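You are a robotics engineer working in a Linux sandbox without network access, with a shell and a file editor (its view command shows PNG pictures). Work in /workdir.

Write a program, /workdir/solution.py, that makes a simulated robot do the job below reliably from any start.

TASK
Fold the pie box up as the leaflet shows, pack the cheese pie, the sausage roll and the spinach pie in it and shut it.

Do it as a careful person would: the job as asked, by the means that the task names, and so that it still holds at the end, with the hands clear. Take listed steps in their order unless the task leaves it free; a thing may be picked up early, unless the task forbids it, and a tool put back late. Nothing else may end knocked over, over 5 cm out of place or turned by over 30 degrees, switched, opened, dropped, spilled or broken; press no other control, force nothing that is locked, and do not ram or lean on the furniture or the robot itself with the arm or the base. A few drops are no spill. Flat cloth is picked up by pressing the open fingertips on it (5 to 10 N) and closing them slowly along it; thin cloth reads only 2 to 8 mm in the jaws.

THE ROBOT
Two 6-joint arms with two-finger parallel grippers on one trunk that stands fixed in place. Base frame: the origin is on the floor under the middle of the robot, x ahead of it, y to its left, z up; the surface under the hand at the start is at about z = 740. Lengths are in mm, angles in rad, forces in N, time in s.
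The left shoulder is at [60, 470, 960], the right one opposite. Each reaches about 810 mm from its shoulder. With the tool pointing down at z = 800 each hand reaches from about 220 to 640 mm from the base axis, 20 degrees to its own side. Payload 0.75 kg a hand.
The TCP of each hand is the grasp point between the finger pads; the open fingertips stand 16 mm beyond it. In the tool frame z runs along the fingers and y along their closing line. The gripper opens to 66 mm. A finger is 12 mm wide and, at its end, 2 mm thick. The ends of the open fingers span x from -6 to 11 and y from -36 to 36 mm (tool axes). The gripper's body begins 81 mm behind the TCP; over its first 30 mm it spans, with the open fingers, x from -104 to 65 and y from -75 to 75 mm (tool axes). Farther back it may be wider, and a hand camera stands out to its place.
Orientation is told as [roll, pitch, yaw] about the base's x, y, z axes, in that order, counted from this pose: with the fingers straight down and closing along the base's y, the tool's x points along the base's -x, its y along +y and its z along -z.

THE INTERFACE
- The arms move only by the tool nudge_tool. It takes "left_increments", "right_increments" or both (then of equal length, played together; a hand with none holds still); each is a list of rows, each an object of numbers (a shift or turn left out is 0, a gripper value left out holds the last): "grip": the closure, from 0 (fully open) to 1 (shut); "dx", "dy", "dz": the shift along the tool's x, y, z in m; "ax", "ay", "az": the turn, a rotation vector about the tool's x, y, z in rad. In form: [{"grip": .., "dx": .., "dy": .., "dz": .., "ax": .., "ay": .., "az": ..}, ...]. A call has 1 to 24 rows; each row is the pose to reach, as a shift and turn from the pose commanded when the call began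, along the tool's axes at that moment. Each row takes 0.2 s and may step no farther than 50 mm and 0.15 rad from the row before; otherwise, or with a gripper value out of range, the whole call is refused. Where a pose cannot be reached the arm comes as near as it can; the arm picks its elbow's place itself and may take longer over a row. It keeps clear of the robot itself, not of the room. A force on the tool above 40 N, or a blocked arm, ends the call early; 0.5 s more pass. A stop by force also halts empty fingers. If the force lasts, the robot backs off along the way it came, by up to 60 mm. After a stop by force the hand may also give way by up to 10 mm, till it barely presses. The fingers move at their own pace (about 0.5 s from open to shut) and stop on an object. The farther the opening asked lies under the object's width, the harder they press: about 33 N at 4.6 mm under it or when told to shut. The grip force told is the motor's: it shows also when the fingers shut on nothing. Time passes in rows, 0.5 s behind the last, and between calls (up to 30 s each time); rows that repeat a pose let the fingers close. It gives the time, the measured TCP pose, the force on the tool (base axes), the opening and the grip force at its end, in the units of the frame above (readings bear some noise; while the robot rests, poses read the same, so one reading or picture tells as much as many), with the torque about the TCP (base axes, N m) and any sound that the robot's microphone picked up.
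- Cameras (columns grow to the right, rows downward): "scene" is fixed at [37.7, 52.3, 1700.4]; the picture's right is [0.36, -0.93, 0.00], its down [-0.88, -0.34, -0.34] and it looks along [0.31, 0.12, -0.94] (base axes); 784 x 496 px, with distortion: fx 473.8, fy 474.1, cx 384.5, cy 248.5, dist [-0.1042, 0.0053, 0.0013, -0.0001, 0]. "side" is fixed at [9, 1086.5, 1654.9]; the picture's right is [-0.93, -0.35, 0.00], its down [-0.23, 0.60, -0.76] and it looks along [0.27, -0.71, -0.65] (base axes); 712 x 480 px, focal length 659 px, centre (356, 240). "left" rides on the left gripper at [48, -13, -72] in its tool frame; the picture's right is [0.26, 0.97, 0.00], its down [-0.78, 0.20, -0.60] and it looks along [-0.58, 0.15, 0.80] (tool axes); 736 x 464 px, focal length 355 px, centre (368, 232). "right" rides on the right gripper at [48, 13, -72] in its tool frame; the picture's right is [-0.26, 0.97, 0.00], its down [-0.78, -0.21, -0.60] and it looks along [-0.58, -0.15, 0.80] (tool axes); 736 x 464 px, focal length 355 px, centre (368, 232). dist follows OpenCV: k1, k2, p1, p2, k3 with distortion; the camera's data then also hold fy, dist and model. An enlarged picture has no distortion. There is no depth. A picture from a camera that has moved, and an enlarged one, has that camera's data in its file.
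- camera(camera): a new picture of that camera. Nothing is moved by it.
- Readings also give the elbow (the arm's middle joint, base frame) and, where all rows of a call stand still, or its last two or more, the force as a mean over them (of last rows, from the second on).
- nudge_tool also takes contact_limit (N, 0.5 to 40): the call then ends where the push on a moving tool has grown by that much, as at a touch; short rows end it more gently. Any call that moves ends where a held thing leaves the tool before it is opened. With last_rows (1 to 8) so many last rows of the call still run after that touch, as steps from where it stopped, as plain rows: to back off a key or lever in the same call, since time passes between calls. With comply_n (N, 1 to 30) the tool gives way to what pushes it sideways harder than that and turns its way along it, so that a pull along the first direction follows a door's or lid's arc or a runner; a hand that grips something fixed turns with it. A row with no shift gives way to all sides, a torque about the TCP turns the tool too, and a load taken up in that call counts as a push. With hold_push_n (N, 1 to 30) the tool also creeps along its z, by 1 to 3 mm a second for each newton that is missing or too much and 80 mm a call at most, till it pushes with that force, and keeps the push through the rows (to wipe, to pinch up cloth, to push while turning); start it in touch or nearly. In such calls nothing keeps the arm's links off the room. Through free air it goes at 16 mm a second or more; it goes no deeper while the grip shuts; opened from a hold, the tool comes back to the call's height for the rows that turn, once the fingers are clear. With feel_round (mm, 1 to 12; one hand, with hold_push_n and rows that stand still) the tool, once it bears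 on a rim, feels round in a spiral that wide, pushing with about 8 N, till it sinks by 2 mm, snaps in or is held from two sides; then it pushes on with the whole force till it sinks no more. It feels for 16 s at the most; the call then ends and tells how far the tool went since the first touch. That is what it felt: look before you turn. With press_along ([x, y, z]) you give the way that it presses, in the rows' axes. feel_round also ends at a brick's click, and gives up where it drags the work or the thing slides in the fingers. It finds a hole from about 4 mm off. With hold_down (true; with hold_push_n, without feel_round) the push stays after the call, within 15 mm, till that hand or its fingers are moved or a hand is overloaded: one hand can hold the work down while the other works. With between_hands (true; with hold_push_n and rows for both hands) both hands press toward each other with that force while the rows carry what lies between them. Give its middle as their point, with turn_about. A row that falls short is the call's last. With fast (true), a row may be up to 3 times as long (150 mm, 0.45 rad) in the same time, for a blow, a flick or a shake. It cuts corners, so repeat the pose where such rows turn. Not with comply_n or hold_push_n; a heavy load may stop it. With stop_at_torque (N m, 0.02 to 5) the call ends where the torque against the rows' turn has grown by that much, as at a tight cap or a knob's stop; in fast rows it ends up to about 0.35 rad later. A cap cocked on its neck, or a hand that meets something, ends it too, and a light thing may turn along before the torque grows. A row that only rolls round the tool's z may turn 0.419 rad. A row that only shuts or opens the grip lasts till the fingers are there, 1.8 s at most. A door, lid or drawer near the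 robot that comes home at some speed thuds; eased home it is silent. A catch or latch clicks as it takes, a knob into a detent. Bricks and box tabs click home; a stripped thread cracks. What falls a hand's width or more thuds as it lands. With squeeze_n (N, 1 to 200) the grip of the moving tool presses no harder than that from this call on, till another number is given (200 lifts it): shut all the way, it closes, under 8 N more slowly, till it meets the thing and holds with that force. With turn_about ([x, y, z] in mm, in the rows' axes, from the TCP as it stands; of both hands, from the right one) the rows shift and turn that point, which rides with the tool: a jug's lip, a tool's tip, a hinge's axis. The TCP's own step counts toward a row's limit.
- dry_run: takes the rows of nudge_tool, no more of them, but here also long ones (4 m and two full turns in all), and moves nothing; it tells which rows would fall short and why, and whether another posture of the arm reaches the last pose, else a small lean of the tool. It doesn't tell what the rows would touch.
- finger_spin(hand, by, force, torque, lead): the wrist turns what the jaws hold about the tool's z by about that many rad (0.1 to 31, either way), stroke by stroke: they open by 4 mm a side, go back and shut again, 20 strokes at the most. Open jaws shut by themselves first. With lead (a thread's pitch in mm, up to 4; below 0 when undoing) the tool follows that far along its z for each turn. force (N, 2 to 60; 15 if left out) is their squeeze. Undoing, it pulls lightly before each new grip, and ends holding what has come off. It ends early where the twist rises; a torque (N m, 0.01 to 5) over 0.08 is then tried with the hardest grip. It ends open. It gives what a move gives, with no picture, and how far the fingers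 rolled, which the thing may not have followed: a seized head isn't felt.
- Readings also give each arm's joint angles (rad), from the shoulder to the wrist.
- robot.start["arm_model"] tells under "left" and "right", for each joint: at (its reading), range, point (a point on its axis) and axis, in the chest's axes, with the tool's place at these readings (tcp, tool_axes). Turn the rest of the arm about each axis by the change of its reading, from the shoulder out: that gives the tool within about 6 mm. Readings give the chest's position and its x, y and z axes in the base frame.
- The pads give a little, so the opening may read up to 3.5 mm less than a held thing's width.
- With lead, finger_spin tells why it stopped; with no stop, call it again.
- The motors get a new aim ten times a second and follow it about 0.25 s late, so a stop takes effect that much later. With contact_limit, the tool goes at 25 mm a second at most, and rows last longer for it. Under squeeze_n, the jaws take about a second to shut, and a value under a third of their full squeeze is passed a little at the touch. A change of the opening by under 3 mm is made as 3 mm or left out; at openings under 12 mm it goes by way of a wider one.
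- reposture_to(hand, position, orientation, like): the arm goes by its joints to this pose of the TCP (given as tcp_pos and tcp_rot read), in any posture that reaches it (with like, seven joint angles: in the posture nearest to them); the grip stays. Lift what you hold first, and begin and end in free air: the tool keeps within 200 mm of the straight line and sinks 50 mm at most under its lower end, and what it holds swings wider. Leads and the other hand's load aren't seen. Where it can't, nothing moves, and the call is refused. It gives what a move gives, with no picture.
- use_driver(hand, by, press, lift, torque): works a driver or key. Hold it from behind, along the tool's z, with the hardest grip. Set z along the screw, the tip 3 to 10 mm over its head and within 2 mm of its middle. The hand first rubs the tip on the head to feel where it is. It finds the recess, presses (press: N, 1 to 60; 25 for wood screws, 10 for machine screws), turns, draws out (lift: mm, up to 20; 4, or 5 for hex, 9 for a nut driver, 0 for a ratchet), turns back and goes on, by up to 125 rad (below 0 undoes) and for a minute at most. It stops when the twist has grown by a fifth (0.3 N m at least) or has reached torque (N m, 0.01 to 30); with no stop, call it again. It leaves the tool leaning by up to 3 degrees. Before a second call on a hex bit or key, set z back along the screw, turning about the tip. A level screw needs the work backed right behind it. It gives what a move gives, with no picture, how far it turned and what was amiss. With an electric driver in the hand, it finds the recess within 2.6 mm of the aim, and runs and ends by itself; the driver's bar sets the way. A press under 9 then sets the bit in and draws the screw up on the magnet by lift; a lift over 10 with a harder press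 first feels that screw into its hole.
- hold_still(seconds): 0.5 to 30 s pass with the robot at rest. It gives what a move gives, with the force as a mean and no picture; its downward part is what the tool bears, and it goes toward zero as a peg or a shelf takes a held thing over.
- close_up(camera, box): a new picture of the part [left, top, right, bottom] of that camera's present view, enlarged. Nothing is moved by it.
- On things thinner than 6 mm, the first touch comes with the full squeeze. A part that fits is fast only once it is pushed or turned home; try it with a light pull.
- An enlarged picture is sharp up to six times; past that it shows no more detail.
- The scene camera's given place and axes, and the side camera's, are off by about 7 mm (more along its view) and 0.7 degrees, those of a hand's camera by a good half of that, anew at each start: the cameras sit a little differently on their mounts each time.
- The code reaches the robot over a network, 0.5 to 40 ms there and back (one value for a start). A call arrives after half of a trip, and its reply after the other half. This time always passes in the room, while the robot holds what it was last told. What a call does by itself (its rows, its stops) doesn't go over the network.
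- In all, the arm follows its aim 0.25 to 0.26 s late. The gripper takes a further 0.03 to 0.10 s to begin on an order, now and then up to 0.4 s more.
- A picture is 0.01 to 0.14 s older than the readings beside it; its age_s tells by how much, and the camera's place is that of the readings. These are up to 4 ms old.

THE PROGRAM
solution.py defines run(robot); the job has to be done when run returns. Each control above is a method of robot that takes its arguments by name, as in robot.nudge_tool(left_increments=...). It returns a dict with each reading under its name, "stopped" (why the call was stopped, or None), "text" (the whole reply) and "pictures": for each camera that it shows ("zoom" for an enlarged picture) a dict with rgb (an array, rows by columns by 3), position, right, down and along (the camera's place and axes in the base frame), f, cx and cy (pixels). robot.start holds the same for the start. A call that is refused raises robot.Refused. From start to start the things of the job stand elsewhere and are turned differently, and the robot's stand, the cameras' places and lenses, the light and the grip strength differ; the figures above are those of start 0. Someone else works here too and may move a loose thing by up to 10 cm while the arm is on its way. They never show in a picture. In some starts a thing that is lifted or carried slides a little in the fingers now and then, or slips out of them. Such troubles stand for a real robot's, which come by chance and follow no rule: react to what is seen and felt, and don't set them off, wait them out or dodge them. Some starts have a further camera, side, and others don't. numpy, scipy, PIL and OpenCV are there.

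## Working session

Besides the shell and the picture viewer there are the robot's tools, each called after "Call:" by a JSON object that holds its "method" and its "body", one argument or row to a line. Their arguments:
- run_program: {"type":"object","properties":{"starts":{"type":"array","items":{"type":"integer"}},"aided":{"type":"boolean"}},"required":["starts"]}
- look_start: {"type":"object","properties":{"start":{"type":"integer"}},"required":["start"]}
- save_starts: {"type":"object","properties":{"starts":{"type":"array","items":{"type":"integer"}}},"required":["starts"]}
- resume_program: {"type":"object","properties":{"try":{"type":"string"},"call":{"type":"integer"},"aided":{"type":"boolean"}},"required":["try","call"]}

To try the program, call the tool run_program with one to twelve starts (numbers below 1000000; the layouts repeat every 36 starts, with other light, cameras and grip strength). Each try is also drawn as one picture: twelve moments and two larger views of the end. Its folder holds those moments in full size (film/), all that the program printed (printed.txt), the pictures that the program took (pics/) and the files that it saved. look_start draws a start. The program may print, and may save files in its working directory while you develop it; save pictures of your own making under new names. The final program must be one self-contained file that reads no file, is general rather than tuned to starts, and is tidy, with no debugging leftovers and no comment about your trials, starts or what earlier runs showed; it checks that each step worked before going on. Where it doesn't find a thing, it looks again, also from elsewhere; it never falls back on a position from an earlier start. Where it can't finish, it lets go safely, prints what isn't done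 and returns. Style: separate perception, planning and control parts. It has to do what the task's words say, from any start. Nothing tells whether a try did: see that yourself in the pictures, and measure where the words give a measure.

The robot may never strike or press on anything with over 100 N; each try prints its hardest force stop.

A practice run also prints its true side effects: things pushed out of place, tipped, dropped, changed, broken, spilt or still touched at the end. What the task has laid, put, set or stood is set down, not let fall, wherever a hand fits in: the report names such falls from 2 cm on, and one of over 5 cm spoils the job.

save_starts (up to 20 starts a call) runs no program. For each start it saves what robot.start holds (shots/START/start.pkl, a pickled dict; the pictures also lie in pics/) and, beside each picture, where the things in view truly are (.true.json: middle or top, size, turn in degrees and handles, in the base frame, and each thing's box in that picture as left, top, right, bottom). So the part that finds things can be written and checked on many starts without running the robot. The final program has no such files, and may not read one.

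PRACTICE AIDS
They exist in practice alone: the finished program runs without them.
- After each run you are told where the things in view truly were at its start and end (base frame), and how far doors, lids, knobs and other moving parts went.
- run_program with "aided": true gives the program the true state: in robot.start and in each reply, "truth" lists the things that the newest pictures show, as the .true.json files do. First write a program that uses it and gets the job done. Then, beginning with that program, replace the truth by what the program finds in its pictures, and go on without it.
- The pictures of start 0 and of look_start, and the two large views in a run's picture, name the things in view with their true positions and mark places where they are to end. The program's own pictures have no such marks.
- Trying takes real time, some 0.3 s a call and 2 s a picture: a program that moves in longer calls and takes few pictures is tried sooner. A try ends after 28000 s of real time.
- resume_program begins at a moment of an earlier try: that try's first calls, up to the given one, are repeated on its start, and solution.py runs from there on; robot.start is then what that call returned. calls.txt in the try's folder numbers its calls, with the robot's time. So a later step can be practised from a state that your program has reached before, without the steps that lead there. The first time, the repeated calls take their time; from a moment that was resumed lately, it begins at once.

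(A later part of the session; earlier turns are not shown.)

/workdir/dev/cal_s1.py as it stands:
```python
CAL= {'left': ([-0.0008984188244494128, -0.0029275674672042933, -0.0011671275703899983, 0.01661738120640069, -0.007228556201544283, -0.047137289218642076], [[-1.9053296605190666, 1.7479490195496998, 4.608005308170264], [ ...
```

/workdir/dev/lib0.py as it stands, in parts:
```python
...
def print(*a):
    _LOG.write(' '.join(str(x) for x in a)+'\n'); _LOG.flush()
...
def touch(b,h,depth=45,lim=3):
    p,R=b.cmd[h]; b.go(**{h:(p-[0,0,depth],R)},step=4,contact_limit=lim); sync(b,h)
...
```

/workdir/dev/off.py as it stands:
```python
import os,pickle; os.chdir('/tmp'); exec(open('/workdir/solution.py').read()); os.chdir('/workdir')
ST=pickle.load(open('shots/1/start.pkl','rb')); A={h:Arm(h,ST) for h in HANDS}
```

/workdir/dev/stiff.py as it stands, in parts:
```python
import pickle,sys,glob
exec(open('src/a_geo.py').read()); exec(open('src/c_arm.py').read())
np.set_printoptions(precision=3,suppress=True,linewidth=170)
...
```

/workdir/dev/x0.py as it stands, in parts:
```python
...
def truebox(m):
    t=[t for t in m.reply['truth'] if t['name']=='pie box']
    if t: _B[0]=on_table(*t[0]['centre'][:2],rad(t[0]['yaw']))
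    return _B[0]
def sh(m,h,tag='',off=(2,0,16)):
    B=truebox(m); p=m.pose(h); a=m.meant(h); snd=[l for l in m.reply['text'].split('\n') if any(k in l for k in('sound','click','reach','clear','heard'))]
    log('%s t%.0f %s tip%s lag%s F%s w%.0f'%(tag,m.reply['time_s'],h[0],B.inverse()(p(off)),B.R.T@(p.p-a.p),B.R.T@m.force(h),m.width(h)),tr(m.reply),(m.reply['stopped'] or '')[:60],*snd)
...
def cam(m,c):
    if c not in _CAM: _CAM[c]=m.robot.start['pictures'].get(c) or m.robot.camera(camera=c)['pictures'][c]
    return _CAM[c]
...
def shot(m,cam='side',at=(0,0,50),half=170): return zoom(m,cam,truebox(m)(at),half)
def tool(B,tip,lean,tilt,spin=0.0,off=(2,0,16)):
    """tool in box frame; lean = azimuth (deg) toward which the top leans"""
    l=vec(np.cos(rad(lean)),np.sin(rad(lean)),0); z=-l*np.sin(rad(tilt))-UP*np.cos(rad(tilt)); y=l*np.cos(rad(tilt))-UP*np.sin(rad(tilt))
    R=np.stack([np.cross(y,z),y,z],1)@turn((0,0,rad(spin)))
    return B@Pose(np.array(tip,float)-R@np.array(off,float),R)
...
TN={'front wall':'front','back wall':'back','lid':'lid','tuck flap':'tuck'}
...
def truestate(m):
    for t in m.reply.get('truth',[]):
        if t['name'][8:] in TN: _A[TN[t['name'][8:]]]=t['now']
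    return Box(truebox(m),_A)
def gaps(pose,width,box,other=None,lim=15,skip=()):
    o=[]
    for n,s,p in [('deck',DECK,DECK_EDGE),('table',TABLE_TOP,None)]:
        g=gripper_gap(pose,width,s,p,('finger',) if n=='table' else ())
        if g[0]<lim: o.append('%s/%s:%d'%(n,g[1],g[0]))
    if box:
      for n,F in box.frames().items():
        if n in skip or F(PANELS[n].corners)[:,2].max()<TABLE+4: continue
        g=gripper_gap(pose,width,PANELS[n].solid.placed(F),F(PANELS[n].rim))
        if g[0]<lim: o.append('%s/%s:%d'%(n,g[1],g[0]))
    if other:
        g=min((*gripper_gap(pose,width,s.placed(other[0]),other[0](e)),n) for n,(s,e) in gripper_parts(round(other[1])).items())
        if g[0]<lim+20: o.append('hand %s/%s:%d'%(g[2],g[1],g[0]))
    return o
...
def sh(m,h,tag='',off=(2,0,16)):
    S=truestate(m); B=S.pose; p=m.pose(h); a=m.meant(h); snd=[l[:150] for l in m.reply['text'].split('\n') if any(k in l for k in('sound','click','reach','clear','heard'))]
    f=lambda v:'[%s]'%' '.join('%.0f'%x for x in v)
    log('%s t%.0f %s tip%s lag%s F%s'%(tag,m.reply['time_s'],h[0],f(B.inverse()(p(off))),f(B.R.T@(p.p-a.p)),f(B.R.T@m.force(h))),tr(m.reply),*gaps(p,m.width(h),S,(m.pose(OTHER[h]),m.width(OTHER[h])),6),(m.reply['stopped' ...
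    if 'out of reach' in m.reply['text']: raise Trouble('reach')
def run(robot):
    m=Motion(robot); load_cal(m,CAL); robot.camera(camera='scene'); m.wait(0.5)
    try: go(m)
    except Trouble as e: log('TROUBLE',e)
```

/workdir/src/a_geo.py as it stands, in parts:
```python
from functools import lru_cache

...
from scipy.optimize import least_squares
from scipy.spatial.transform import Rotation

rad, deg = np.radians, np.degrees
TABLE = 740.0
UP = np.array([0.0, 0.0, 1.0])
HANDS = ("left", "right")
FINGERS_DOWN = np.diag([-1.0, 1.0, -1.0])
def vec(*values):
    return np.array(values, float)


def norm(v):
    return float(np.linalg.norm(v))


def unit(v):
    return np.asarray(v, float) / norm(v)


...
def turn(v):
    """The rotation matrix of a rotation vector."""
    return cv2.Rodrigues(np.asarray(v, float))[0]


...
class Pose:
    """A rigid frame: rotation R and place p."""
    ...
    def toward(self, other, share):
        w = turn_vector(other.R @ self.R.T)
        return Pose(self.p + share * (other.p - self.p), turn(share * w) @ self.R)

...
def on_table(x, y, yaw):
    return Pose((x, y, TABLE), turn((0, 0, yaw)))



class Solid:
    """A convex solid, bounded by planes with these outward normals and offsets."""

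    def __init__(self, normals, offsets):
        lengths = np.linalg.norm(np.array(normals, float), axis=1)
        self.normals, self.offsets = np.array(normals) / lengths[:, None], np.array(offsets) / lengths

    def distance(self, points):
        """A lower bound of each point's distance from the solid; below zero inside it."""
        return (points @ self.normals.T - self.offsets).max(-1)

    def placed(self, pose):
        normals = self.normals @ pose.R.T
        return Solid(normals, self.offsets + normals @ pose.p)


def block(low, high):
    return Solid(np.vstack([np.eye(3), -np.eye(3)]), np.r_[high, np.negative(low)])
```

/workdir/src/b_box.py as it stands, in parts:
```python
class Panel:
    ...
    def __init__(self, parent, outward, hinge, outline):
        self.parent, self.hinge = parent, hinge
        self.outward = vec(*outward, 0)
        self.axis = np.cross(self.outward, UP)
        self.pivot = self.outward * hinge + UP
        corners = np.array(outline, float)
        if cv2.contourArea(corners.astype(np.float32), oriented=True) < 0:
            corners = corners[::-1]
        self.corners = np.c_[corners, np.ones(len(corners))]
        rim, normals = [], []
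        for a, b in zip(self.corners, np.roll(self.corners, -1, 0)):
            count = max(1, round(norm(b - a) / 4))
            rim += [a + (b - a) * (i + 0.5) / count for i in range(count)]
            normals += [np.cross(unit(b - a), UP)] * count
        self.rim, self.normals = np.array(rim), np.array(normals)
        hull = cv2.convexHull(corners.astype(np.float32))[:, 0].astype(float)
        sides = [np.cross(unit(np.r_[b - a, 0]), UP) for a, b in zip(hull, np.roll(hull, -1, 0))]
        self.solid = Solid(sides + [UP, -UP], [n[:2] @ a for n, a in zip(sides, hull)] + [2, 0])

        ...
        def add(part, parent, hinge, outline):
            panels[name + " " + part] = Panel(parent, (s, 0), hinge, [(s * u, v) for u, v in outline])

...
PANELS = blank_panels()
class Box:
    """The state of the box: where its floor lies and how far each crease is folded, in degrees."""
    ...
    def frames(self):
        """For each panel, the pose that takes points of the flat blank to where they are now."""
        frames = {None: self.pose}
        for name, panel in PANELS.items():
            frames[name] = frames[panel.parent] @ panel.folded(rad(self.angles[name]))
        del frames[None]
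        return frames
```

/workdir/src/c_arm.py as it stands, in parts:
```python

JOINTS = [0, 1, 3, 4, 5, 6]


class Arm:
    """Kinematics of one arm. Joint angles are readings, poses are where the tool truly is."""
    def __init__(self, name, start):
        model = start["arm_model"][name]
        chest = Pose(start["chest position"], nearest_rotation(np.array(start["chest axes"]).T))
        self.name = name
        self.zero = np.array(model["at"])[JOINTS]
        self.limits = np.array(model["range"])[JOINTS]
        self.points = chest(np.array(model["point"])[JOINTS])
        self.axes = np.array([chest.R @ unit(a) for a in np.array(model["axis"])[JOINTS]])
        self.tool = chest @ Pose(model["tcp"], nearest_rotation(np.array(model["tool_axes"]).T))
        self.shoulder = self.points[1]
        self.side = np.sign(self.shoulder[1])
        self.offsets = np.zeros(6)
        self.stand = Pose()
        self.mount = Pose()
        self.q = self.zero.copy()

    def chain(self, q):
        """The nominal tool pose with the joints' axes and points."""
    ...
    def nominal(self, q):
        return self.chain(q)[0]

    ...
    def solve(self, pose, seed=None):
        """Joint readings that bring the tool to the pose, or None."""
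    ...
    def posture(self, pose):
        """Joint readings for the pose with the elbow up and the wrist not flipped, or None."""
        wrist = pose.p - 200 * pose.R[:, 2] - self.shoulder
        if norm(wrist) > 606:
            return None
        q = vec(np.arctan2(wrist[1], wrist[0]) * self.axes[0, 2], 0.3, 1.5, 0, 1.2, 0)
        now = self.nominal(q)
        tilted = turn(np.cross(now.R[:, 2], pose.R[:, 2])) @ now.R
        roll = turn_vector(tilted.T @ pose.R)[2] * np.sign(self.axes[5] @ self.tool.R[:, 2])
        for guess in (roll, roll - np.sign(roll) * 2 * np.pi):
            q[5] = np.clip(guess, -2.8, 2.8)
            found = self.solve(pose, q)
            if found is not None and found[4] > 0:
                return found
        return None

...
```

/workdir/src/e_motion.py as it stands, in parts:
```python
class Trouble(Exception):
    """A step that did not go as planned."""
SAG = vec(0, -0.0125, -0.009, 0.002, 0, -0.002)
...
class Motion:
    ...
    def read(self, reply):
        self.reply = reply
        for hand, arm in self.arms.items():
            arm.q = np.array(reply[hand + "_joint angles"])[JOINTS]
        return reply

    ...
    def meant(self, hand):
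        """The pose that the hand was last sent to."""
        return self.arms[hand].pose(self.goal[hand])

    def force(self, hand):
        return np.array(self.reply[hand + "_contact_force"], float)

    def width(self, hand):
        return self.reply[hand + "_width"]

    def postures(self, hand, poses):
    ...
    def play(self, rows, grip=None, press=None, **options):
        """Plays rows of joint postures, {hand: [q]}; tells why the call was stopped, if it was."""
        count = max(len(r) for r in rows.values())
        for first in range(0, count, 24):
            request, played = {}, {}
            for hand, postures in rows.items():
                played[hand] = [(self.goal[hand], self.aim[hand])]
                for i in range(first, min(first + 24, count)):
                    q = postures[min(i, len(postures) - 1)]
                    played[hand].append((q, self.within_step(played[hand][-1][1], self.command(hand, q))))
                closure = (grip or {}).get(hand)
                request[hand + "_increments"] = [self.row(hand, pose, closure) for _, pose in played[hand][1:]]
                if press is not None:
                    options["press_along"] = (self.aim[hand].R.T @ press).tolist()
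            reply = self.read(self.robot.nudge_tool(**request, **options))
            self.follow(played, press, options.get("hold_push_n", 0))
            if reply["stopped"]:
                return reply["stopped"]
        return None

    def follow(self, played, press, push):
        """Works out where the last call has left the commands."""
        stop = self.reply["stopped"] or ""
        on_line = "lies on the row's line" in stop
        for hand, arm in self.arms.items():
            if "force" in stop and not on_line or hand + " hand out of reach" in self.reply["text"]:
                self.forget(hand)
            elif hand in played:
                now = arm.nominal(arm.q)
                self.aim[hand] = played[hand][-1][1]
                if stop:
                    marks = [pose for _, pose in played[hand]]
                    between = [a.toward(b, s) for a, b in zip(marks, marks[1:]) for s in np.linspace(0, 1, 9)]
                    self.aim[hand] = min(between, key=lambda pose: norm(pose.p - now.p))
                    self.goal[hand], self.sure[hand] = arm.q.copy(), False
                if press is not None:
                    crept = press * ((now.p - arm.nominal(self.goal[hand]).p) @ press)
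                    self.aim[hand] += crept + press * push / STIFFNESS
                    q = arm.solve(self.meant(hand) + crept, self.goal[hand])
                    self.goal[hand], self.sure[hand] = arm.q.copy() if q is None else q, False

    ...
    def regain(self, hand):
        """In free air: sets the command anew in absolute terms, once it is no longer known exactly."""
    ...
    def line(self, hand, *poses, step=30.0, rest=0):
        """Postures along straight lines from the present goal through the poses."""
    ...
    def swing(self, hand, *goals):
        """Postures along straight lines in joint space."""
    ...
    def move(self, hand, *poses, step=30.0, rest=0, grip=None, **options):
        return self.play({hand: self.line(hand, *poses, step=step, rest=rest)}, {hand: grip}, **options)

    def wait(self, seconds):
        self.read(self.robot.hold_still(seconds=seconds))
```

View /workdir/pics/m.png

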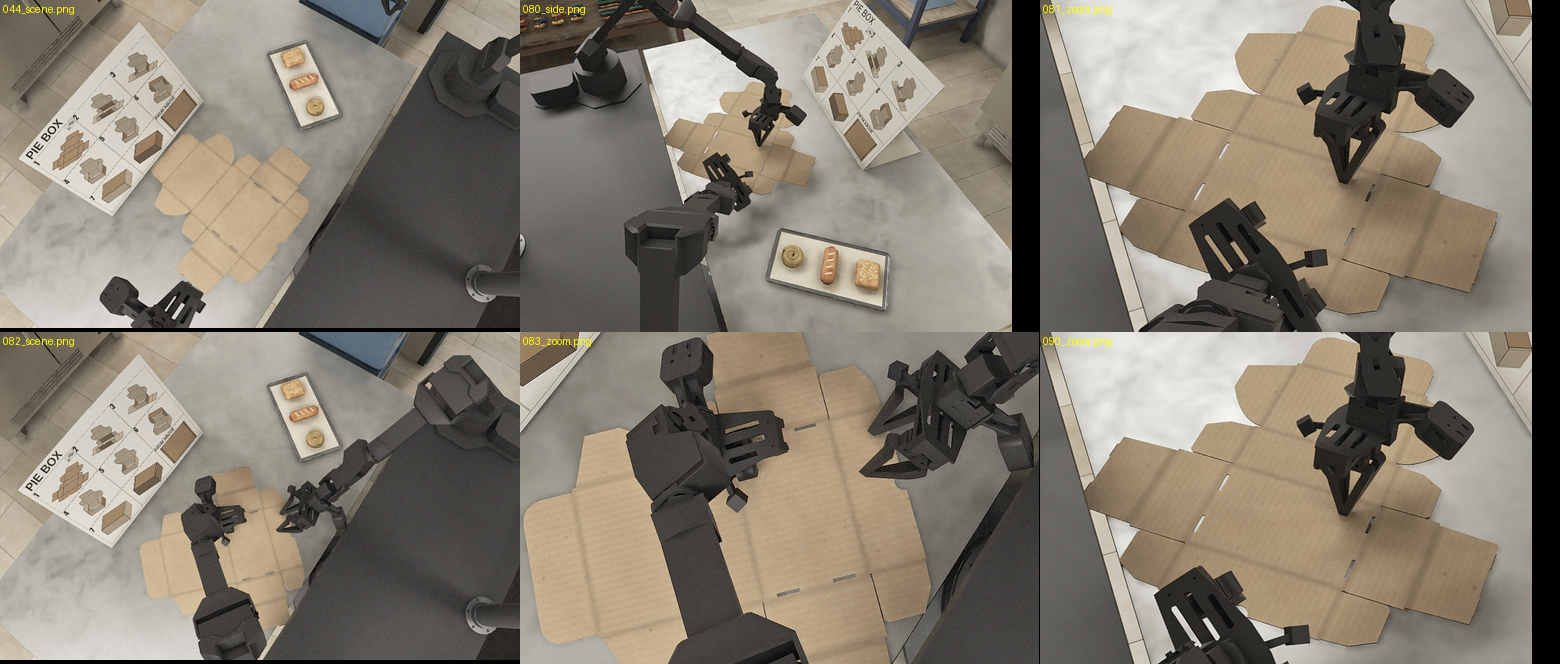

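```bash
cd /workdir; python3 - <<'E'
s=open('src/a_geo.py').read()
s=s[:s.index('class Solid:')]
s+='''class Solid:
    """A convex solid: its bounding planes (outward normals and offsets) and points along its edges."""

    PLANES = 12

    def __init__(self, normals, offsets, points):
        index = np.minimum(np.arange(self.PLANES), len(offsets) - 1)
        lengths = np.linalg.norm(np.array(normals, float), axis=1)
        self.normals, self.offsets = (np.array(normals) / lengths[:, None])[index], (offsets / lengths)[index]
        self.points = np.array(points, float)

    def placed(self, pose):
        solid = copy(self)
        solid.normals = self.normals @ pose.R.T
        solid.offsets, solid.points = self.offsets + solid.normals @ pose.p, pose(self.points)
        return solid


def frustum(lower, upper, spacing=20):
    """The solid between two level rectangles, each given as (x0, x1, y0, y1, z)."""
    slope = (np.array(upper[:4], float) - lower[:4]) / (upper[4] - lower[4])
    normals, offsets = [-UP, UP], [-lower[4], upper[4]]
    for i, (axis, sign) in enumerate(((0, -1), (0, 1), (1, -1), (1, 1))):
        normals.append(sign * (np.eye(3)[axis] - slope[i] * UP))
        offsets.append(sign * (lower[i] - slope[i] * lower[4]))
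    ends = [np.array([(x0, y0, z), (x1, y0, z), (x1, y1, z), (x0, y1, z)], float) for x0, x1, y0, y1, z in (lower, upper)]
    edges = [(a, b) for end in ends for a, b in zip(end, np.roll(end, 1, 0))] + list(zip(*ends))
    points = [np.linspace(a, b, 2 + int(norm(b - a) / spacing)) for a, b in edges]
    return Solid(normals, offsets, np.unique(np.vstack(points), axis=0))


def block(x0, x1, y0, y1, z0, z1, spacing=20):
    return frustum((x0, x1, y0, y1, z0), (x0, x1, y0, y1, z1), spacing)


class Solids:
    """Named solids, stacked so that all their distances from others are found at once."""

    def __init__(self, solids):
        self.names = list(solids)
        self.normals = np.vstack([s.normals for s in solids.values()]).astype(np.float32)
        self.offsets = np.concatenate([s.offsets for s in solids.values()]).astype(np.float32)
        self.points = np.vstack([s.points for s in solids.values()]).astype(np.float32)
        self.starts = np.cumsum([0] + [len(s.points) for s in solids.values()])[:-1]

    def reach(self, other):
        outside = (self.normals @ other.points.T - self.offsets[:, None]).reshape(len(self.names), Solid.PLANES, -1)
        return np.minimum.reduceat(outside.max(1), other.starts, axis=1)

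    def gaps(self, other):
        """The distance of each solid here from each solid there, on the low side; below zero where they overlap."""
        return np.minimum(self.reach(other), other.reach(self).T)
'''
s=s.replace('from functools','from copy import copy\nfrom functools')
open('src/a_geo.py','w').write(s)
s=open('src/b_box.py').read()
s=s.replace("[n[:2] @ a for n, a in zip(sides, hull)] + [2, 0])","[n[:2] @ a for n, a in zip(sides, hull)] + [2, 0], self.rim[::2])")
open('src/b_box.py','w').write(s)
E
cat > src/d_space.py <<'E'


TIP = vec(2, 0, 16)
OPEN = 66.0
OTHER = {"left": "right", "right": "left"}
ROOM = {"table": block(170, 900, -900, 900, 700, TABLE, 3000), "deck": block(-400, 184, -800, 800, 760, 838, 25)}
FOREARM = block(-32, 32, -32, 32, -20, 320, 40)


@lru_cache(None)
def gripper_parts(width):
    """The parts of the gripper in its tool frame."""
    parts = {}
    for name, s in (("plus", 1), ("minus", -1)):
        def cut(x0, x1, y0, y1, back):
            return (x0, x1, *sorted((s * (width / 2 + y0), s * (width / 2 + y1))), TIP[2] - back)

        parts[name + " finger"] = frustum(cut(-24, 21, 4.5, 28, 53), cut(-4.5, 8.5, 0, 2, 0), 12)
        parts[name + " knuckle"] = frustum(cut(-36, 27, 0, 32, 92), cut(-24, 21, 0, 28, 53))
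    for name, (x0, x1, y, near, far) in {"rail": (-40, 26, 75, 92, 118), "camera": (26, 62, 25, 84, 112),
                                         "housing": (-117, -30, 23, 108, 158), "wrist": (-32, 32, 32, 118, 230)}.items():
        parts[name] = block(x0, x1, -y, y, TIP[2] - far, TIP[2] - near, 25)
    return parts


def arm_parts(arm, q, width):
    pose = arm.pose(q)
    parts = {name: part.placed(pose) for name, part in gripper_parts(round(width)).items()}
    joints = arm.chain(q)[2]
    wrist = pose.p - WRIST * pose.R[:, 2]
    z = unit(joints[3] - wrist)
    x = unit(np.cross(z, UP))
    parts["forearm"] = FOREARM.placed(Pose(wrist, np.stack([x, np.cross(z, x), z], 1)))
    return parts


def tool_pose(point, lean, tilt, spin, tip=TIP):
    """The pose that puts a fingertip at the point, the tool's top tilted toward the azimuth lean (all in degrees).

    With no spin, the finger on the tool's +y side is the lower one.
    """
    outward = vec(np.cos(rad(lean)), np.sin(rad(lean)), 0)
    z = -outward * np.sin(rad(tilt)) - UP * np.cos(rad(tilt))
    y = outward * np.cos(rad(tilt)) - UP * np.sin(rad(tilt))
    R = np.stack([np.cross(y, z), y, z], 1) @ turn((0, 0, rad(spin)))
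    return Pose(point - R @ tip, R)


class Space:
    """What stands around one arm, to tell how clear of it a posture is."""

    def __init__(self, arm, things, box=None):
        self.arm = arm
        solids = {**ROOM, **things}
        for name, frame in (box.frames() if box else {}).items():
            if frame(PANELS[name].corners)[:, 2].max() > TABLE + 5:
                solids[name] = PANELS[name].solid.placed(frame)
        self.solids = Solids(solids)

    def nearest(self, q, width, touch=()):
        """The least gap with its part and thing. The fingers may meet what is named in touch."""
        parts = Solids(arm_parts(self.arm, q, width))
        gaps = parts.gaps(self.solids)
        for j, name in enumerate(self.solids.names):
            if name in touch:
                gaps[[part.endswith("finger") for part in parts.names], j] = 99
            elif name.startswith("other"):
                gaps[:, j] -= 10
        i, j = np.unravel_index(gaps.argmin(), gaps.shape)
        return float(gaps[i, j]), parts.names[i], self.solids.names[j]

    def gap(self, q, width, touch=()):
        return self.nearest(q, width, touch)[0]

    def stride(self, a, b):
        """Roughly how far any part of the hand goes from one posture to the other."""
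        return norm((b - a) * (550, 550, 400, 170, 230, 120))

    def route(self, start, goal, width, margin=25):
        """Postures to swing through from start to goal, or None."""
        arm = self.arm
        ends = [(q, arm.pose(q).p, min(self.gap(q, width) - 2, margin)) for q in (start, goal)]
        nodes = [start, goal, arm.home]
        for q in (start, goal):
            pose = arm.pose(q)
            back, inward = -pose.R[:, 2], unit((arm.shoulder - pose.p) * (1, 1, 0))
            for shift in (50 * back, 110 * back, 60 * UP, 130 * UP, 200 * UP + 50 * inward, 290 * UP + 110 * inward,
                          110 * back + 110 * UP, 200 * back + 30 * UP, 130 * UP + 150 * arm.side * vec(0, 1, 0)):
                found = arm.solve(pose + shift, q)
                if found is not None and self.gap(found, width) > min(margin, ends[0][2] + 10, ends[1][2] + 10):
                    nodes.append(found)

        def clear(a, b):
            count = 1 + int(self.stride(a, b) / 18)
            for i in sorted(range(1, count), key=lambda i: -(i & -i)):
                q = a + (b - a) * i / count
                need = min([margin] + [gap + 0.15 * self.stride(q, end) for end, _, gap in ends])
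                if self.gap(q, width) < need:
                    return False
            return True

        cost = np.array([[self.stride(a, b) + 60 for b in nodes] for a in nodes])
        checked = set()
        while True:
            lengths, before = dijkstra(cost, indices=0, return_predecessors=True)
            if not np.isfinite(lengths[1]):
                return None
            path = [1]
            while path[0] != 0:
                path.insert(0, before[path[0]])
            for i, j in zip(path, path[1:]):
                if (i, j) not in checked and not clear(nodes[i], nodes[j]):
                    cost[i, j] = cost[j, i] = 0
                    break
                checked.add((i, j))
            else:
                return [nodes[i] for i in path[1:]]
E
sed -i 's/^from scipy.spatial.transform/from scipy.sparse.csgraph import dijkstra\nfrom scipy.spatial.transform/' src/a_geo.py
python3 - <<'E'
s=open('/workdir/src/c_arm.py').read()
s=s.replace("JOINTS = [0, 1, 3, 4, 5, 6]","JOINTS = [0, 1, 3, 4, 5, 6]\nWRIST = 200.0")
s=s.replace("        self.q = self.zero.copy()\n","        self.q = self.zero.copy()\n        self.home = self.posture(Pose((330, self.side * 450, 1030), FINGERS_DOWN))\n").replace("pose.p - 200 * pose.R","pose.p - WRIST * pose.R")
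open('/workdir/src/c_arm.py','w').write(s)
s=open('/workdir/dev/x0.py').read()
a=s.index('def gaps(pose'); b=s.index('def sh(m,h',a)
s=s[:a]+'''THINGS={'leaflet':frustum((660,760,-60,400,TABLE),(800,820,-60,400,TABLE+300),40)}
def space(m,h,box=None):
    o=OTHER[h]; return Space(m.arms[h],{**THINGS,**{'other '+n:s for n,s in arm_parts(m.arms[o],m.arms[o].q,m.width(o)).items()}},box or truestate(m))
def near(sp,q,width,lim=6,touch=('table',)):
    parts=Solids(arm_parts(sp.arm,q,width)); g=parts.gaps(sp.solids); o=[]
    for j,n in enumerate(sp.solids.names):
        if n in touch: g[[p.endswith('finger') for p in parts.names],j]=99
        if g[:,j].min()<lim: o.append('%s/%s:%d'%(n.replace(' ','_'),parts.names[g[:,j].argmin()].replace('plus ','+').replace('minus ','-'),g[:,j].min()))
    return o
'''+s[b:]
s=s.replace("*gaps(p,m.width(h),S,(m.pose(OTHER[h]),m.width(OTHER[h])),6)","*near(space(m,h),m.arms[h].q,m.width(h))")
open('/workdir/dev/x0.py','w').write(s)
E
cat > dev/x1.py <<'E'
I0=on_table(0,0,0)
def check(m,h,qs,width):
    sp=space(m,h,Box(I0))
    for q in qs:
        g=sp.nearest(q,width,('table',))
        if g[0]<2: raise Trouble('would hit %s at %s'%(g,m.arms[h].pose(q).p))
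def goto(m,h,T,grip=None):
    a=m.arms[h]; q=a.posture(T) if isinstance(T,Pose) else T
    if q is None: raise Trouble('unreachable %s'%T.p)
    m.regain(h); w=m.width(h) if grip is None else max(m.width(h),66*(1-grip)); check(m,h,[q],w)
    r=space(m,h).route(m.goal[h],q,w)
    if r is None: raise Trouble('no route %s %s'%(space(m,h).nearest(q,w),space(m,h).nearest(m.goal[h],w)))
    return m.play({h:m.swing(h,*r)},{h:grip})
def home(m,h,grip=None): goto(m,h,m.arms[h].home,grip)
def mv(m,h,*P,step=30,rest=0,grip=None,**k):
    qs=m.line(h,*P,step=step,rest=rest); check(m,h,qs,m.width(h)); return m.play({h:qs},{h:grip},**k)
def press(m,h,F=10,rows=6,**k): return m.move(h,m.meant(h),rest=rows,hold_push_n=F,press=-UP,**k)
def lift(m,h,d,**k): return mv(m,h,m.meant(h)+np.array(d,float),**k)
def hold_at(m,h,at,lean,tilt,s,F=10,grip=1):
    B=truebox(m); f=lambda w=12: tool(B,(*at,w),lean,tilt,s)
    goto(m,h,f(30),grip); mv(m,h,f()); press(m,h,F,hold_down=True); sh(m,h,'hold')
def turn2(m,at,vias,F=5,tilt=30,spin=180,lean={'left':70,'right':-105}):
    B=truebox(m)
    def T(h,V,w): return tool(I0,V((*at[h],w))-vec(0,0,TABLE),lean[h],tilt,spin)
    for h in HANDS: goto(m,h,T(h,B,30),1); mv(m,h,T(h,B,12))
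    m.play({h:[m.goal[h]]*7 for h in HANDS},hold_push_n=F,press=-UP)
    for h in HANDS: sh(m,h,'down')
    for V in vias:
        n=int(max(B.gap(V)[0],B.gap(V)[1]*200)/12)+1; w={h:m.meant(h)((2,0,16))[2]-TABLE for h in HANDS}
        rows={h:m.postures(h,[T(h,B.toward(V,(i+1)/n),w[h]) for i in range(n)]) for h in HANDS}
        for h in HANDS: check(m,h,rows[h][-1:],0)
        m.play(rows,hold_push_n=F,press=-UP); B=V
        for h in HANDS: sh(m,h,'drag')
    m.play({h:m.line(h,m.meant(h)+vec(0,0,50)) for h in HANDS})
    for h in HANDS: sh(m,h,'off')
def flap(m,h,hinge,lean,tilt,s,of=(2,0,16)):
    """pose of a finger tip given in polar terms about a hinge"""
    B=truebox(m); o=vec(np.cos(rad(lean)),np.sin(rad(lean)),0); H=vec(*hinge,1)
    return lambda r,a,t=tilt,dz=0,az=lean: tool(B,H+o*r*np.cos(rad(a))+UP*(r*np.sin(rad(a))+dz),az,t,s,of)
def scoop(m,h,hinge,lean,tilt,L,s,over=12,gap=12):
    of=(2,34 if s==0 else -34,16); f=flap(m,h,hinge,lean,tilt,s,of)
    goto(m,h,f(L+gap,0,dz=30),0); mv(m,h,f(L+gap,0,dz=9)); press(m,h,2); sh(m,h,'s-down',of)
    w0=m.meant(h)(of)[2]-TABLE-1
    mv(m,h,f(L-over,0,dz=w0),step=2.5,rest=1,hold_push_n=2,press=-UP); sh(m,h,'slid',of)
    return f,of
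def path(m,h,f,pts,of=(2,0,16),n=6,**k):
    for a,b in zip(pts,pts[1:]):
        mv(m,h,*[f(*(np.array(a)+(np.array(b)-np.array(a))*(i+1)/n)) for i in range(n)],**k); sh(m,h,'at%s'%list(b),of)
E
cat > dev/e4.py <<'E'
def go(m):
    turn2(m,{'left':(20,190),'right':(55,-70)},[on_table(360,185,rad(-80)),on_table(355,190,rad(-40)),on_table(370,190,rad(3))])
    home(m,'right',0)
    hold_at(m,'left',(60,42),90,20,0)
    f,of=scoop(m,'right',(-35,-58.5),-90,30,64,0)
    path(m,'right',f,[(52,0,30),(55,15,30),(55,30,30),(46,60,35),(44,100,45),(44,135,50),(44,155,50)],of); shot(m); shot(m,'scene')
    press(m,'right',5); sh(m,'right','pressed',of); m.wait(8)
    path(m,'right',f,[(44,160,50),(48,120,50),(55,70,45),(90,50,45)],of); shot(m)
E
./mk dev/cal_s1.py dev/x1.py dev/e4.py
python3 - <<'E'
exec(open('dev/off.py').read())
a=A['left']; print(a.chain(a.home)[2], a.pose(a.home).p)
B=on_table(365,190,0); sp=Space(A['right'],THINGS,Box(B,{'front':85,'back':85}))
q=A['right'].posture(tool(B,(-40,-20,5),-90,25,90)); t=time.time(); print(sp.nearest(q,0),time.time()-t)
t=time.time(); r=sp.route(A['right'].home,q,0); print(r and len(r),time.time()-t)
E
```

```text
[[  59.9  469.9  912. ]
 [  59.9  469.9  960. ]
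 [  33.   471.9 1264.7]
 [ 231.1  457.2 1241.4]
 [ 330.1  450.  1229.7]
 [ 330.   450.  1124.9]] [ 330.  450. 1030.]Traceback (most recent call last):
  File "<stdin>", line 4, in <module>
  File "<string>", line 369, in nearest
  File "<string>", line 336, in arm_parts
  File "<string>", line 260, in chain
TypeError: 'NoneType' object is not subscriptable
```

Call:
{"method": "resume_program", "body": {
  "try": "runs/016_start1",
  "call": 31,
  "aided": true
}}

```text
start 1: the program ran to its end; ended at 75 s after 2 calls; force stops 0; side effects: none; picture: runs/023_start1/film.png
truly, at the start (base frame, mm): pie box middle [371.0, 172.0, 741.0], turned -96.0 degrees; cheese pie middle [526.0, -306.0, 754.0], turned 54.0 degrees; pie box inside top [375.0, 171.0, 742.0], turned -96.0 degrees; sausage roll middle [455.0, -255.0, 755.0], turned 54.0 degrees; spinach pie middle [383.0, -203.0, 754.0], turned 54.0 degrees; pastry tray middle [455.0, -255.0, 744.0], turned 54.0 degrees; pie box front wall middle [281.0, 181.0, 741.0], turned to 0.0 degrees (shut 90.0, open 0.0); pie box right front ear middle [271.0, 67.0, 741.0], turned to -0.0 degrees (shut 90.0, open 0.0); pie box right outer wall middle [359.0, 49.0, 741.0], turned to -0.0 degrees (shut 90.0, open 0.0); pie box right wall top middle [356.0, 15.0, 741.0], turned to 0.0 degrees (shut 90.0, open 0.0); pie box back wall middle [461.0, 163.0, 741.0], turned to -0.0 degrees (shut 90.0, open 0.0); pie box right back ear middle [448.0, 49.0, 741.0], turned to 0.0 degrees (shut 90.0, open 0.0); pie box right inner wall middle [352.0, -18.0, 741.0], turned to 0.0 degrees (shut 90.0, open 0.0); pie box left front ear middle [294.0, 294.0, 741.0], turned to -0.0 degrees (shut 90.0,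 open 0.0); pie box left outer wall middle [383.0, 294.0, 741.0], turned to -0.0 degrees (shut 90.0, open 0.0); pie box left back ear middle [471.0, 277.0, 741.0], turned to 0.0 degrees (shut 90.0, open 0.0)
truly, at the end (base frame, mm): pie box middle [371.0, 172.0, 741.0], turned -96.0 degrees; cheese pie middle [526.0, -306.0, 754.0], turned 54.0 degrees; pie box inside top [375.0, 171.0, 742.0], turned -96.0 degrees; sausage roll middle [455.0, -255.0, 755.0], turned 54.0 degrees; spinach pie middle [383.0, -203.0, 754.0], turned 54.0 degrees; pie box left inner wall middle [390.0, 362.0, 741.0], turned to 0.0 degrees (shut 90.0, open 0.0); pie box left wall top middle [386.0, 328.0, 741.0], turned to 0.0 degrees (shut 90.0, open 0.0); pie box left front ear middle [294.0, 294.0, 741.0], turned to -0.0 degrees (shut 90.0, open 0.0); pie box left outer wall middle [383.0, 294.0, 741.0], turned to -0.0 degrees (shut 90.0, open 0.0); dehumidifier fan middle [530.0, -690.0, 910.0], turned to -0.0 degrees (shut 0.0, open 360.0); pastry tray middle [455.0, -255.0, 744.0], turned 54.0 degrees; pie box left back ear middle [471.0, 277.0, 741.0], turned to 0.0 degrees (shut 90.0, open 0.0); pie box front wall middle [281.0, 181.0, 741.0], turned to 0.0 degrees (shut 90.0, open 0.0); pie box left lid wing middle [562.0, 260.0, 741.0], turned to 0.0 degrees (shut 90.0, open 0.0); pie box back wall middle [461.0, 163.0, 741.0], turned to -0.0 degrees (shut 90.0, open 0.0)
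truly, parts that move: pie box front wall turns from 90 (shut) to 0 (open) degrees: 0 at the start, 0 to 0 on the way, 0 at the end; pie box right front ear turns from 90 (shut) to 0 (open) degrees: -0 at the start, -0 to -0 on the way, -0 at the end; pie box right outer wall turns from 90 (shut) to 0 (open) degrees: -0 at the start, -0 to -0 on the way, -0 at the end; pie box right wall top turns from 90 (shut) to 0 (open) degrees: 0 at the start, 0 to 0 on the way, 0 at the end; pie box back wall turns from 90 (shut) to 0 (open) degrees: -0 at the start, -0 to -0 on the way, -0 at the end; pie box right back ear turns from 90 (shut) to 0 (open) degrees: 0 at the start, 0 to 0 on the way, 0 at the end; pie box right inner wall turns from 90 (shut) to 0 (open) degrees: 0 at the start, 0 to 0 on the way, 0 at the end; pie box left front ear turns from 90 (shut) to 0 (open) degrees: -0 at the start, -0 to -0 on the way, -0 at the end
```

```bash
cd /workdir; ./lg
```

```text
runs/023_start1
TROUBLE unreachable [558.7 140.5 783.9]
```

```bash
cd /workdir; cat > dev/fake.py <<'E'
# kinematic stand-in for the robot: python3 dev/fake.py [x y yaw key=angle ...]
import sys
exec(open('dev/off.py').read())
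class Fake:
    class Refused(Exception): pass
    def __init__(s,st,box):
        s.st=st; s.A={h:Arm(h,st) for h in HANDS}; s.q={h:s.A[h].home.copy() for h in HANDS}; s.w={h:66 for h in HANDS}; s.t=0; s.box=box
        s.cmd={h:s.A[h].nominal(s.q[h]+SAG) for h in HANDS}; s.start={**st,**s.rep()}; s.start['pictures']=st['pictures']
    def rep(s,text=''):
        r={'time_s':s.t,'stopped':None,'text':text,'pictures':{k:s.st['pictures']['scene'] for k in('scene','side','zoom','left','right')}}
        for h in HANDS: r.update({h+'_joint angles':np.insert(s.q[h],2,0).tolist(),h+'_width':s.w[h],h+'_contact_force':[0,0,0],h+'_finger_force':0})
        r['truth']=[{'name':'pie box','centre':s.box.pose.p,'yaw':deg(s.box.yaw),'tilt':0}]+[{'name':'pie box '+k,'now':s.box.angles[v]} for k,v in TN.items()]
        return r
    def to(s,h,P):
        q=s.A[h].solve(P,s.q[h]+SAG)
        if q is None: return h+' hand out of reach'
        s.q[h]=q-SAG; s.cmd[h]=P; return ''
    def nudge_tool(s,hold_push_n=None,**k):
        t=''
        for h in HANDS:
            c=s.cmd[h]
            for r in k.get(h+'_increments',[]):
                t+=s.to(h,c@Pose([1000*r[x] for x in('dx','dy','dz')],turn([r[x] for x in('ax','ay','az')]))); s.w[h]=66*(1-r['grip']) if 'grip' in r else s.w[h]
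            if hold_push_n and h+'_increments' in k:
                P=s.A[h].nominal(s.q[h]); z=min(P((2,y*s.w[h]/2,16))[2] for y in(-1,1))
                if z<TABLE+22: s.to(h,s.cmd[h]+vec(0,0,TABLE+2-z))
        s.t+=0.5+0.2*len(k.get('left_increments') or k['right_increments']); return s.rep(t)
    def reposture_to(s,hand,position,orientation,like=None): s.t+=.7; return s.rep(s.to(hand,Pose(position,Rotation.from_euler('xyz',orientation).as_matrix()@FINGERS_DOWN)))
    def hold_still(s,seconds): s.t+=seconds; return s.rep()
    def camera(s,**k): return s.rep()
    close_up=camera
a=sys.argv[1:] or ['371','172','-96']
F=Fake(ST,Box(on_table(float(a[0]),float(a[1]),rad(float(a[2]))),{x.split('=')[0].replace('_',' '):float(x.split('=')[1]) for x in a[3:]}))
load_cal=lambda m,c:None
def expect(m,pose=None,**ang): F.box=Box(pose or F.box.pose,{**F.box.angles,**{k.replace('_',' '):v for k,v in ang.items()}}); m.reply['truth']=F.rep()['truth']
_out=[]
log=lambda *a:_out.append(' '.join(str(x) for x in a))
run(F); print('\n'.join(l[:200] for l in _out[-int(os.environ.get('N',3)):]))
E
cat >> dev/x0.py <<'E'
def expect(m,pose=None,**ang): pass
E
sed -i "s/^    m.play({h:m.line(h,m.meant(h)+vec(0,0,50)) for h in HANDS})/    expect(m,vias[-1]); m.play({h:m.line(h,m.meant(h)+vec(0,0,50)) for h in HANDS})/" dev/x1.py
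sed -i "s/'left':(20,190)/'left':(-50,170)/" dev/e4.py; sed -i "s/lean={'left':70/lean={'left':90/" dev/x1.py
./mk dev/cal_s1.py dev/x1.py dev/e4.py; python3 dev/fake.py
```

```text
TROUBLE unreachable [543.3 212.  783.9]
```

```bash
cd /workdir; sed -i "s/'left':(-50,170)/'left':(-115,90)/" dev/e4.py; sed -i "s/lean={'left':90/lean={'left':40/" dev/x1.py
./mk dev/cal_s1.py dev/x1.py dev/e4.py; python3 dev/fake.py
```

```text
drag t18 l tip[-154 -65 2] lag[1 -2 -0] F[0 0 0] box(371,172,-96) 
drag t18 r tip[73 -9 2] lag[0 3 0] F[0 0 0] box(371,172,-96) 
TROUBLE the right hand cannot reach [428. 115. 756.]
```

```bash
cd /workdir; sed -i "s/'right':(55,-70)/'right':(25,-70)/; s/on_table(355,190,rad(-40)),on_table(370,190,rad(3))/on_table(360,180,rad(-40)),on_table(370,175,rad(3))/" dev/e4.py
./mk dev/cal_s1.py dev/x1.py dev/e4.py; python3 dev/fake.py
```

```text
at[48, 120, 50] t68 r tip[-34 -37 48] lag[1 -2 5] F[0 0 0] box(370,175,3) 
at[55, 70, 45] t70 r tip[-34 -80 58] lag[1 -3 5] F[0 0 0] box(370,175,3) 
at[90, 50, 45] t72 r tip[-34 -119 75] lag[1 -3 5] F[0 0 0] box(370,175,3) 
```

Call:
{"method": "resume_program", "body": {
  "try": "runs/016_start1",
  "call": 31,
  "aided": true
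}}

```text
start 1: the program ran to its end; ended at 147 s after 39 calls; force stops 0; side effects: pie box is still touched; picture: runs/024_start1/film.png
truly, at the start (base frame, mm): pie box middle [371.0, 172.0, 741.0], turned -96.0 degrees; cheese pie middle [526.0, -306.0, 754.0], turned 54.0 degrees; pie box inside top [375.0, 171.0, 742.0], turned -96.0 degrees; sausage roll middle [455.0, -255.0, 755.0], turned 54.0 degrees; spinach pie middle [383.0, -203.0, 754.0], turned 54.0 degrees; pastry tray middle [455.0, -255.0, 744.0], turned 54.0 degrees; pie box front wall middle [281.0, 181.0, 741.0], turned to 0.0 degrees (shut 90.0, open 0.0); pie box right front ear middle [271.0, 67.0, 741.0], turned to -0.0 degrees (shut 90.0, open 0.0); pie box right outer wall middle [359.0, 49.0, 741.0], turned to -0.0 degrees (shut 90.0, open 0.0); pie box right wall top middle [356.0, 15.0, 741.0], turned to 0.0 degrees (shut 90.0, open 0.0); pie box back wall middle [461.0, 163.0, 741.0], turned to -0.0 degrees (shut 90.0, open 0.0); pie box right back ear middle [448.0, 49.0, 741.0], turned to 0.0 degrees (shut 90.0, open 0.0); pie box right inner wall middle [352.0, -18.0, 741.0], turned to 0.0 degrees (shut 90.0, open 0.0); pie box left front ear middle [294.0, 294.0, 741.0], turned to -0.0 degrees (shut 90.0, open 0.0); pie box left outer wall middle [383.0, 294.0, 741.0], turned to -0.0 degrees (shut 90.0, open 0.0); pie box left back ear middle [471.0, 277.0, 741.0], turned to 0.0 degrees (shut 90.0, open 0.0)
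truly, at the end (base frame, mm): pie box middle [390.0, 189.0, 741.0], turned -20.0 degrees; cheese pie middle [526.0, -306.0, 754.0], turned 54.0 degrees; pie box inside top [391.0, 193.0, 742.0], turned -20.0 degrees; sausage roll middle [455.0, -255.0, 755.0], turned 54.0 degrees; spinach pie middle [383.0, -203.0, 754.0], turned 54.0 degrees; pie box right back ear middle [528.0, 234.0, 741.0], turned to 0.1 degrees (shut 90.0, open 0.0); pie box back wall middle [421.0, 274.0, 741.0], turned to 0.0 degrees (shut 90.0, open 0.0); pie box right outer wall middle [505.0, 147.0, 741.0], turned to 0.0 degrees (shut 90.0, open 0.0); pie box front wall middle [359.0, 104.0, 741.0], turned to 0.0 degrees (shut 90.0, open 0.0); pie box right wall top middle [538.0, 136.0, 741.0], turned to -0.0 degrees (shut 90.0, open 0.0); pie box left front ear middle [252.0, 145.0, 741.0], turned to 0.1 degrees (shut 90.0, open 0.0); pie box right inner wall middle [569.0, 124.0, 741.0], turned to -0.0 degrees (shut 90.0, open 0.0); pie box right lid wing middle [552.0, 323.0, 741.0], turned to 0.0 degrees (shut 90.0, open 0.0); pie box lid middle [451.0, 358.0, 741.0], turned to -0.0 degrees (shut 90.0, open 0.0); pie box right front ear middle [467.0, 67.0, 741.0], turned to 0.1 degrees (shut 90.0, open 0.0); pie box left outer wall middle [274.0, 231.0, 741.0], turned to 0.0 degrees (shut 90.0, open 0.0)
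truly, parts that move: pie box front wall turns from 90 (shut) to 0 (open) degrees: 0 at the start, 0 to 0 on the way, 0 at the end; pie box right front ear turns from 90 (shut) to 0 (open) degrees: -0 at the start, -0 to 0.1 on the way, 0.1 at the end; pie box right outer wall turns from 90 (shut) to 0 (open) degrees: -0 at the start, -0 to -0 on the way, 0 at the end; pie box right wall top turns from 90 (shut) to 0 (open) degrees: 0 at the start, 0 to 0 on the way, -0 at the end; pie box back wall turns from 90 (shut) to 0 (open) degrees: -0 at the start, -0 to 0.3 on the way, 0 at the end; pie box right back ear turns from 90 (shut) to 0 (open) degrees: 0 at the start, 0 to 0.1 on the way, 0.1 at the end; pie box right inner wall turns from 90 (shut) to 0 (open) degrees: 0 at the start, 0 to 0 on the way, -0 at the end; pie box left front ear turns from 90 (shut) to 0 (open) degrees: -0 at the start, -0 to 0.1 on the way, 0.1 at the end
```

```bash
cd /workdir; ./lg
```

```text
runs/024_start1
down t89 l tip[-113 92 4] lag[1 3 0] F[-1 -5 9] box(372,173,-96) 
down t89 r tip[24 -75 6] lag[-2 -4 0] F[9 -4 8] box(372,173,-96) 
drag t90 l tip[-123 79 3] lag[5 6 0] F[4 7 5] box(363,182,-87) 
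drag t90 r tip[25 -74 5] lag[-5 -4 0] F[-7 1 4] box(363,182,-87) 
drag t93 l tip[-135 59 3] lag[4 13 0] F[3 9 7] box(372,182,-55) 
drag t93 r tip[27 -72 5] lag[-10 -0 0] F[-2 -0 7] box(372,182,-55) 
drag t96 l tip[-143 41 2] lag[6 4 0] F[4 3 6] box(387,186,-14) LT=0 
drag t96 r tip[26 -72 6] lag[-4 3 0] F[-4 -9 7] box(387,186,-14) LT=0 
off t97 l tip[-153 42 51] lag[-2 0 -1] F[-1 0 -1] box(387,182,-14) LT=0 
off t97 r tip[30 -74 42] lag[1 -3 -14] F[2 6 -2] box(387,182,-14) LT=0 
hold t110 l tip[61 43 3] lag[3 0 0] F[-6 3 12] box(388,181,-14) 
s-down t118 r tip[-39 -133 3] lag[-3 1 0] F[-2 -7 4] box(389,180,-14) 
slid t121 r tip[-19 -125 4] lag[3 -3 -0] F[-1 -10 4] box(389,190,-20) 
at[55, 15, 30] t123 r tip[-22 -130 5] lag[-1 -5 -11] F[1 3 -2] box(389,190,-20) 
at[55, 30, 30] t125 r tip[-22 -124 18] lag[-1 -5 -11] F[-0 -0 -3] box(389,190,-20) 
at[46, 60, 35] t126 r tip[-24 -95 41] lag[-0 -2 -0] F[-1 -8 1] box(389,190,-20) 
at[44, 100, 45] t128 r tip[-28 -64 43] lag[-0 -1 -1] F[-1 -0 2] box(389,189,-20) 
at[44, 135, 50] t130 r tip[-30 -41 31] lag[-0 -1 -2] F[-1 -7 2] box(389,189,-20) 
at[44, 155, 50] t132 r tip[-32 -32 18] lag[-1 -2 -2] F[-2 -8 2] box(389,189,-20) 
pressed t134 r tip[-32 -30 6] lag[-1 -0 -0] F[-2 -6 5] box(389,189,-20) 
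at[48, 120, 50] t144 r tip[-32 -51 27] lag[-1 -4 -16] F[1 8 -3] box(390,189,-20) 
at[55, 70, 45] t146 r tip[-25 -94 40] lag[1 -4 -13] F[0 9 -3] box(390,189,-20) 
at[90, 50, 45] t147 r tip[-21 -131 59] lag[1 -2 -11] F[1 6 -2] box(390,189,-20) 
```

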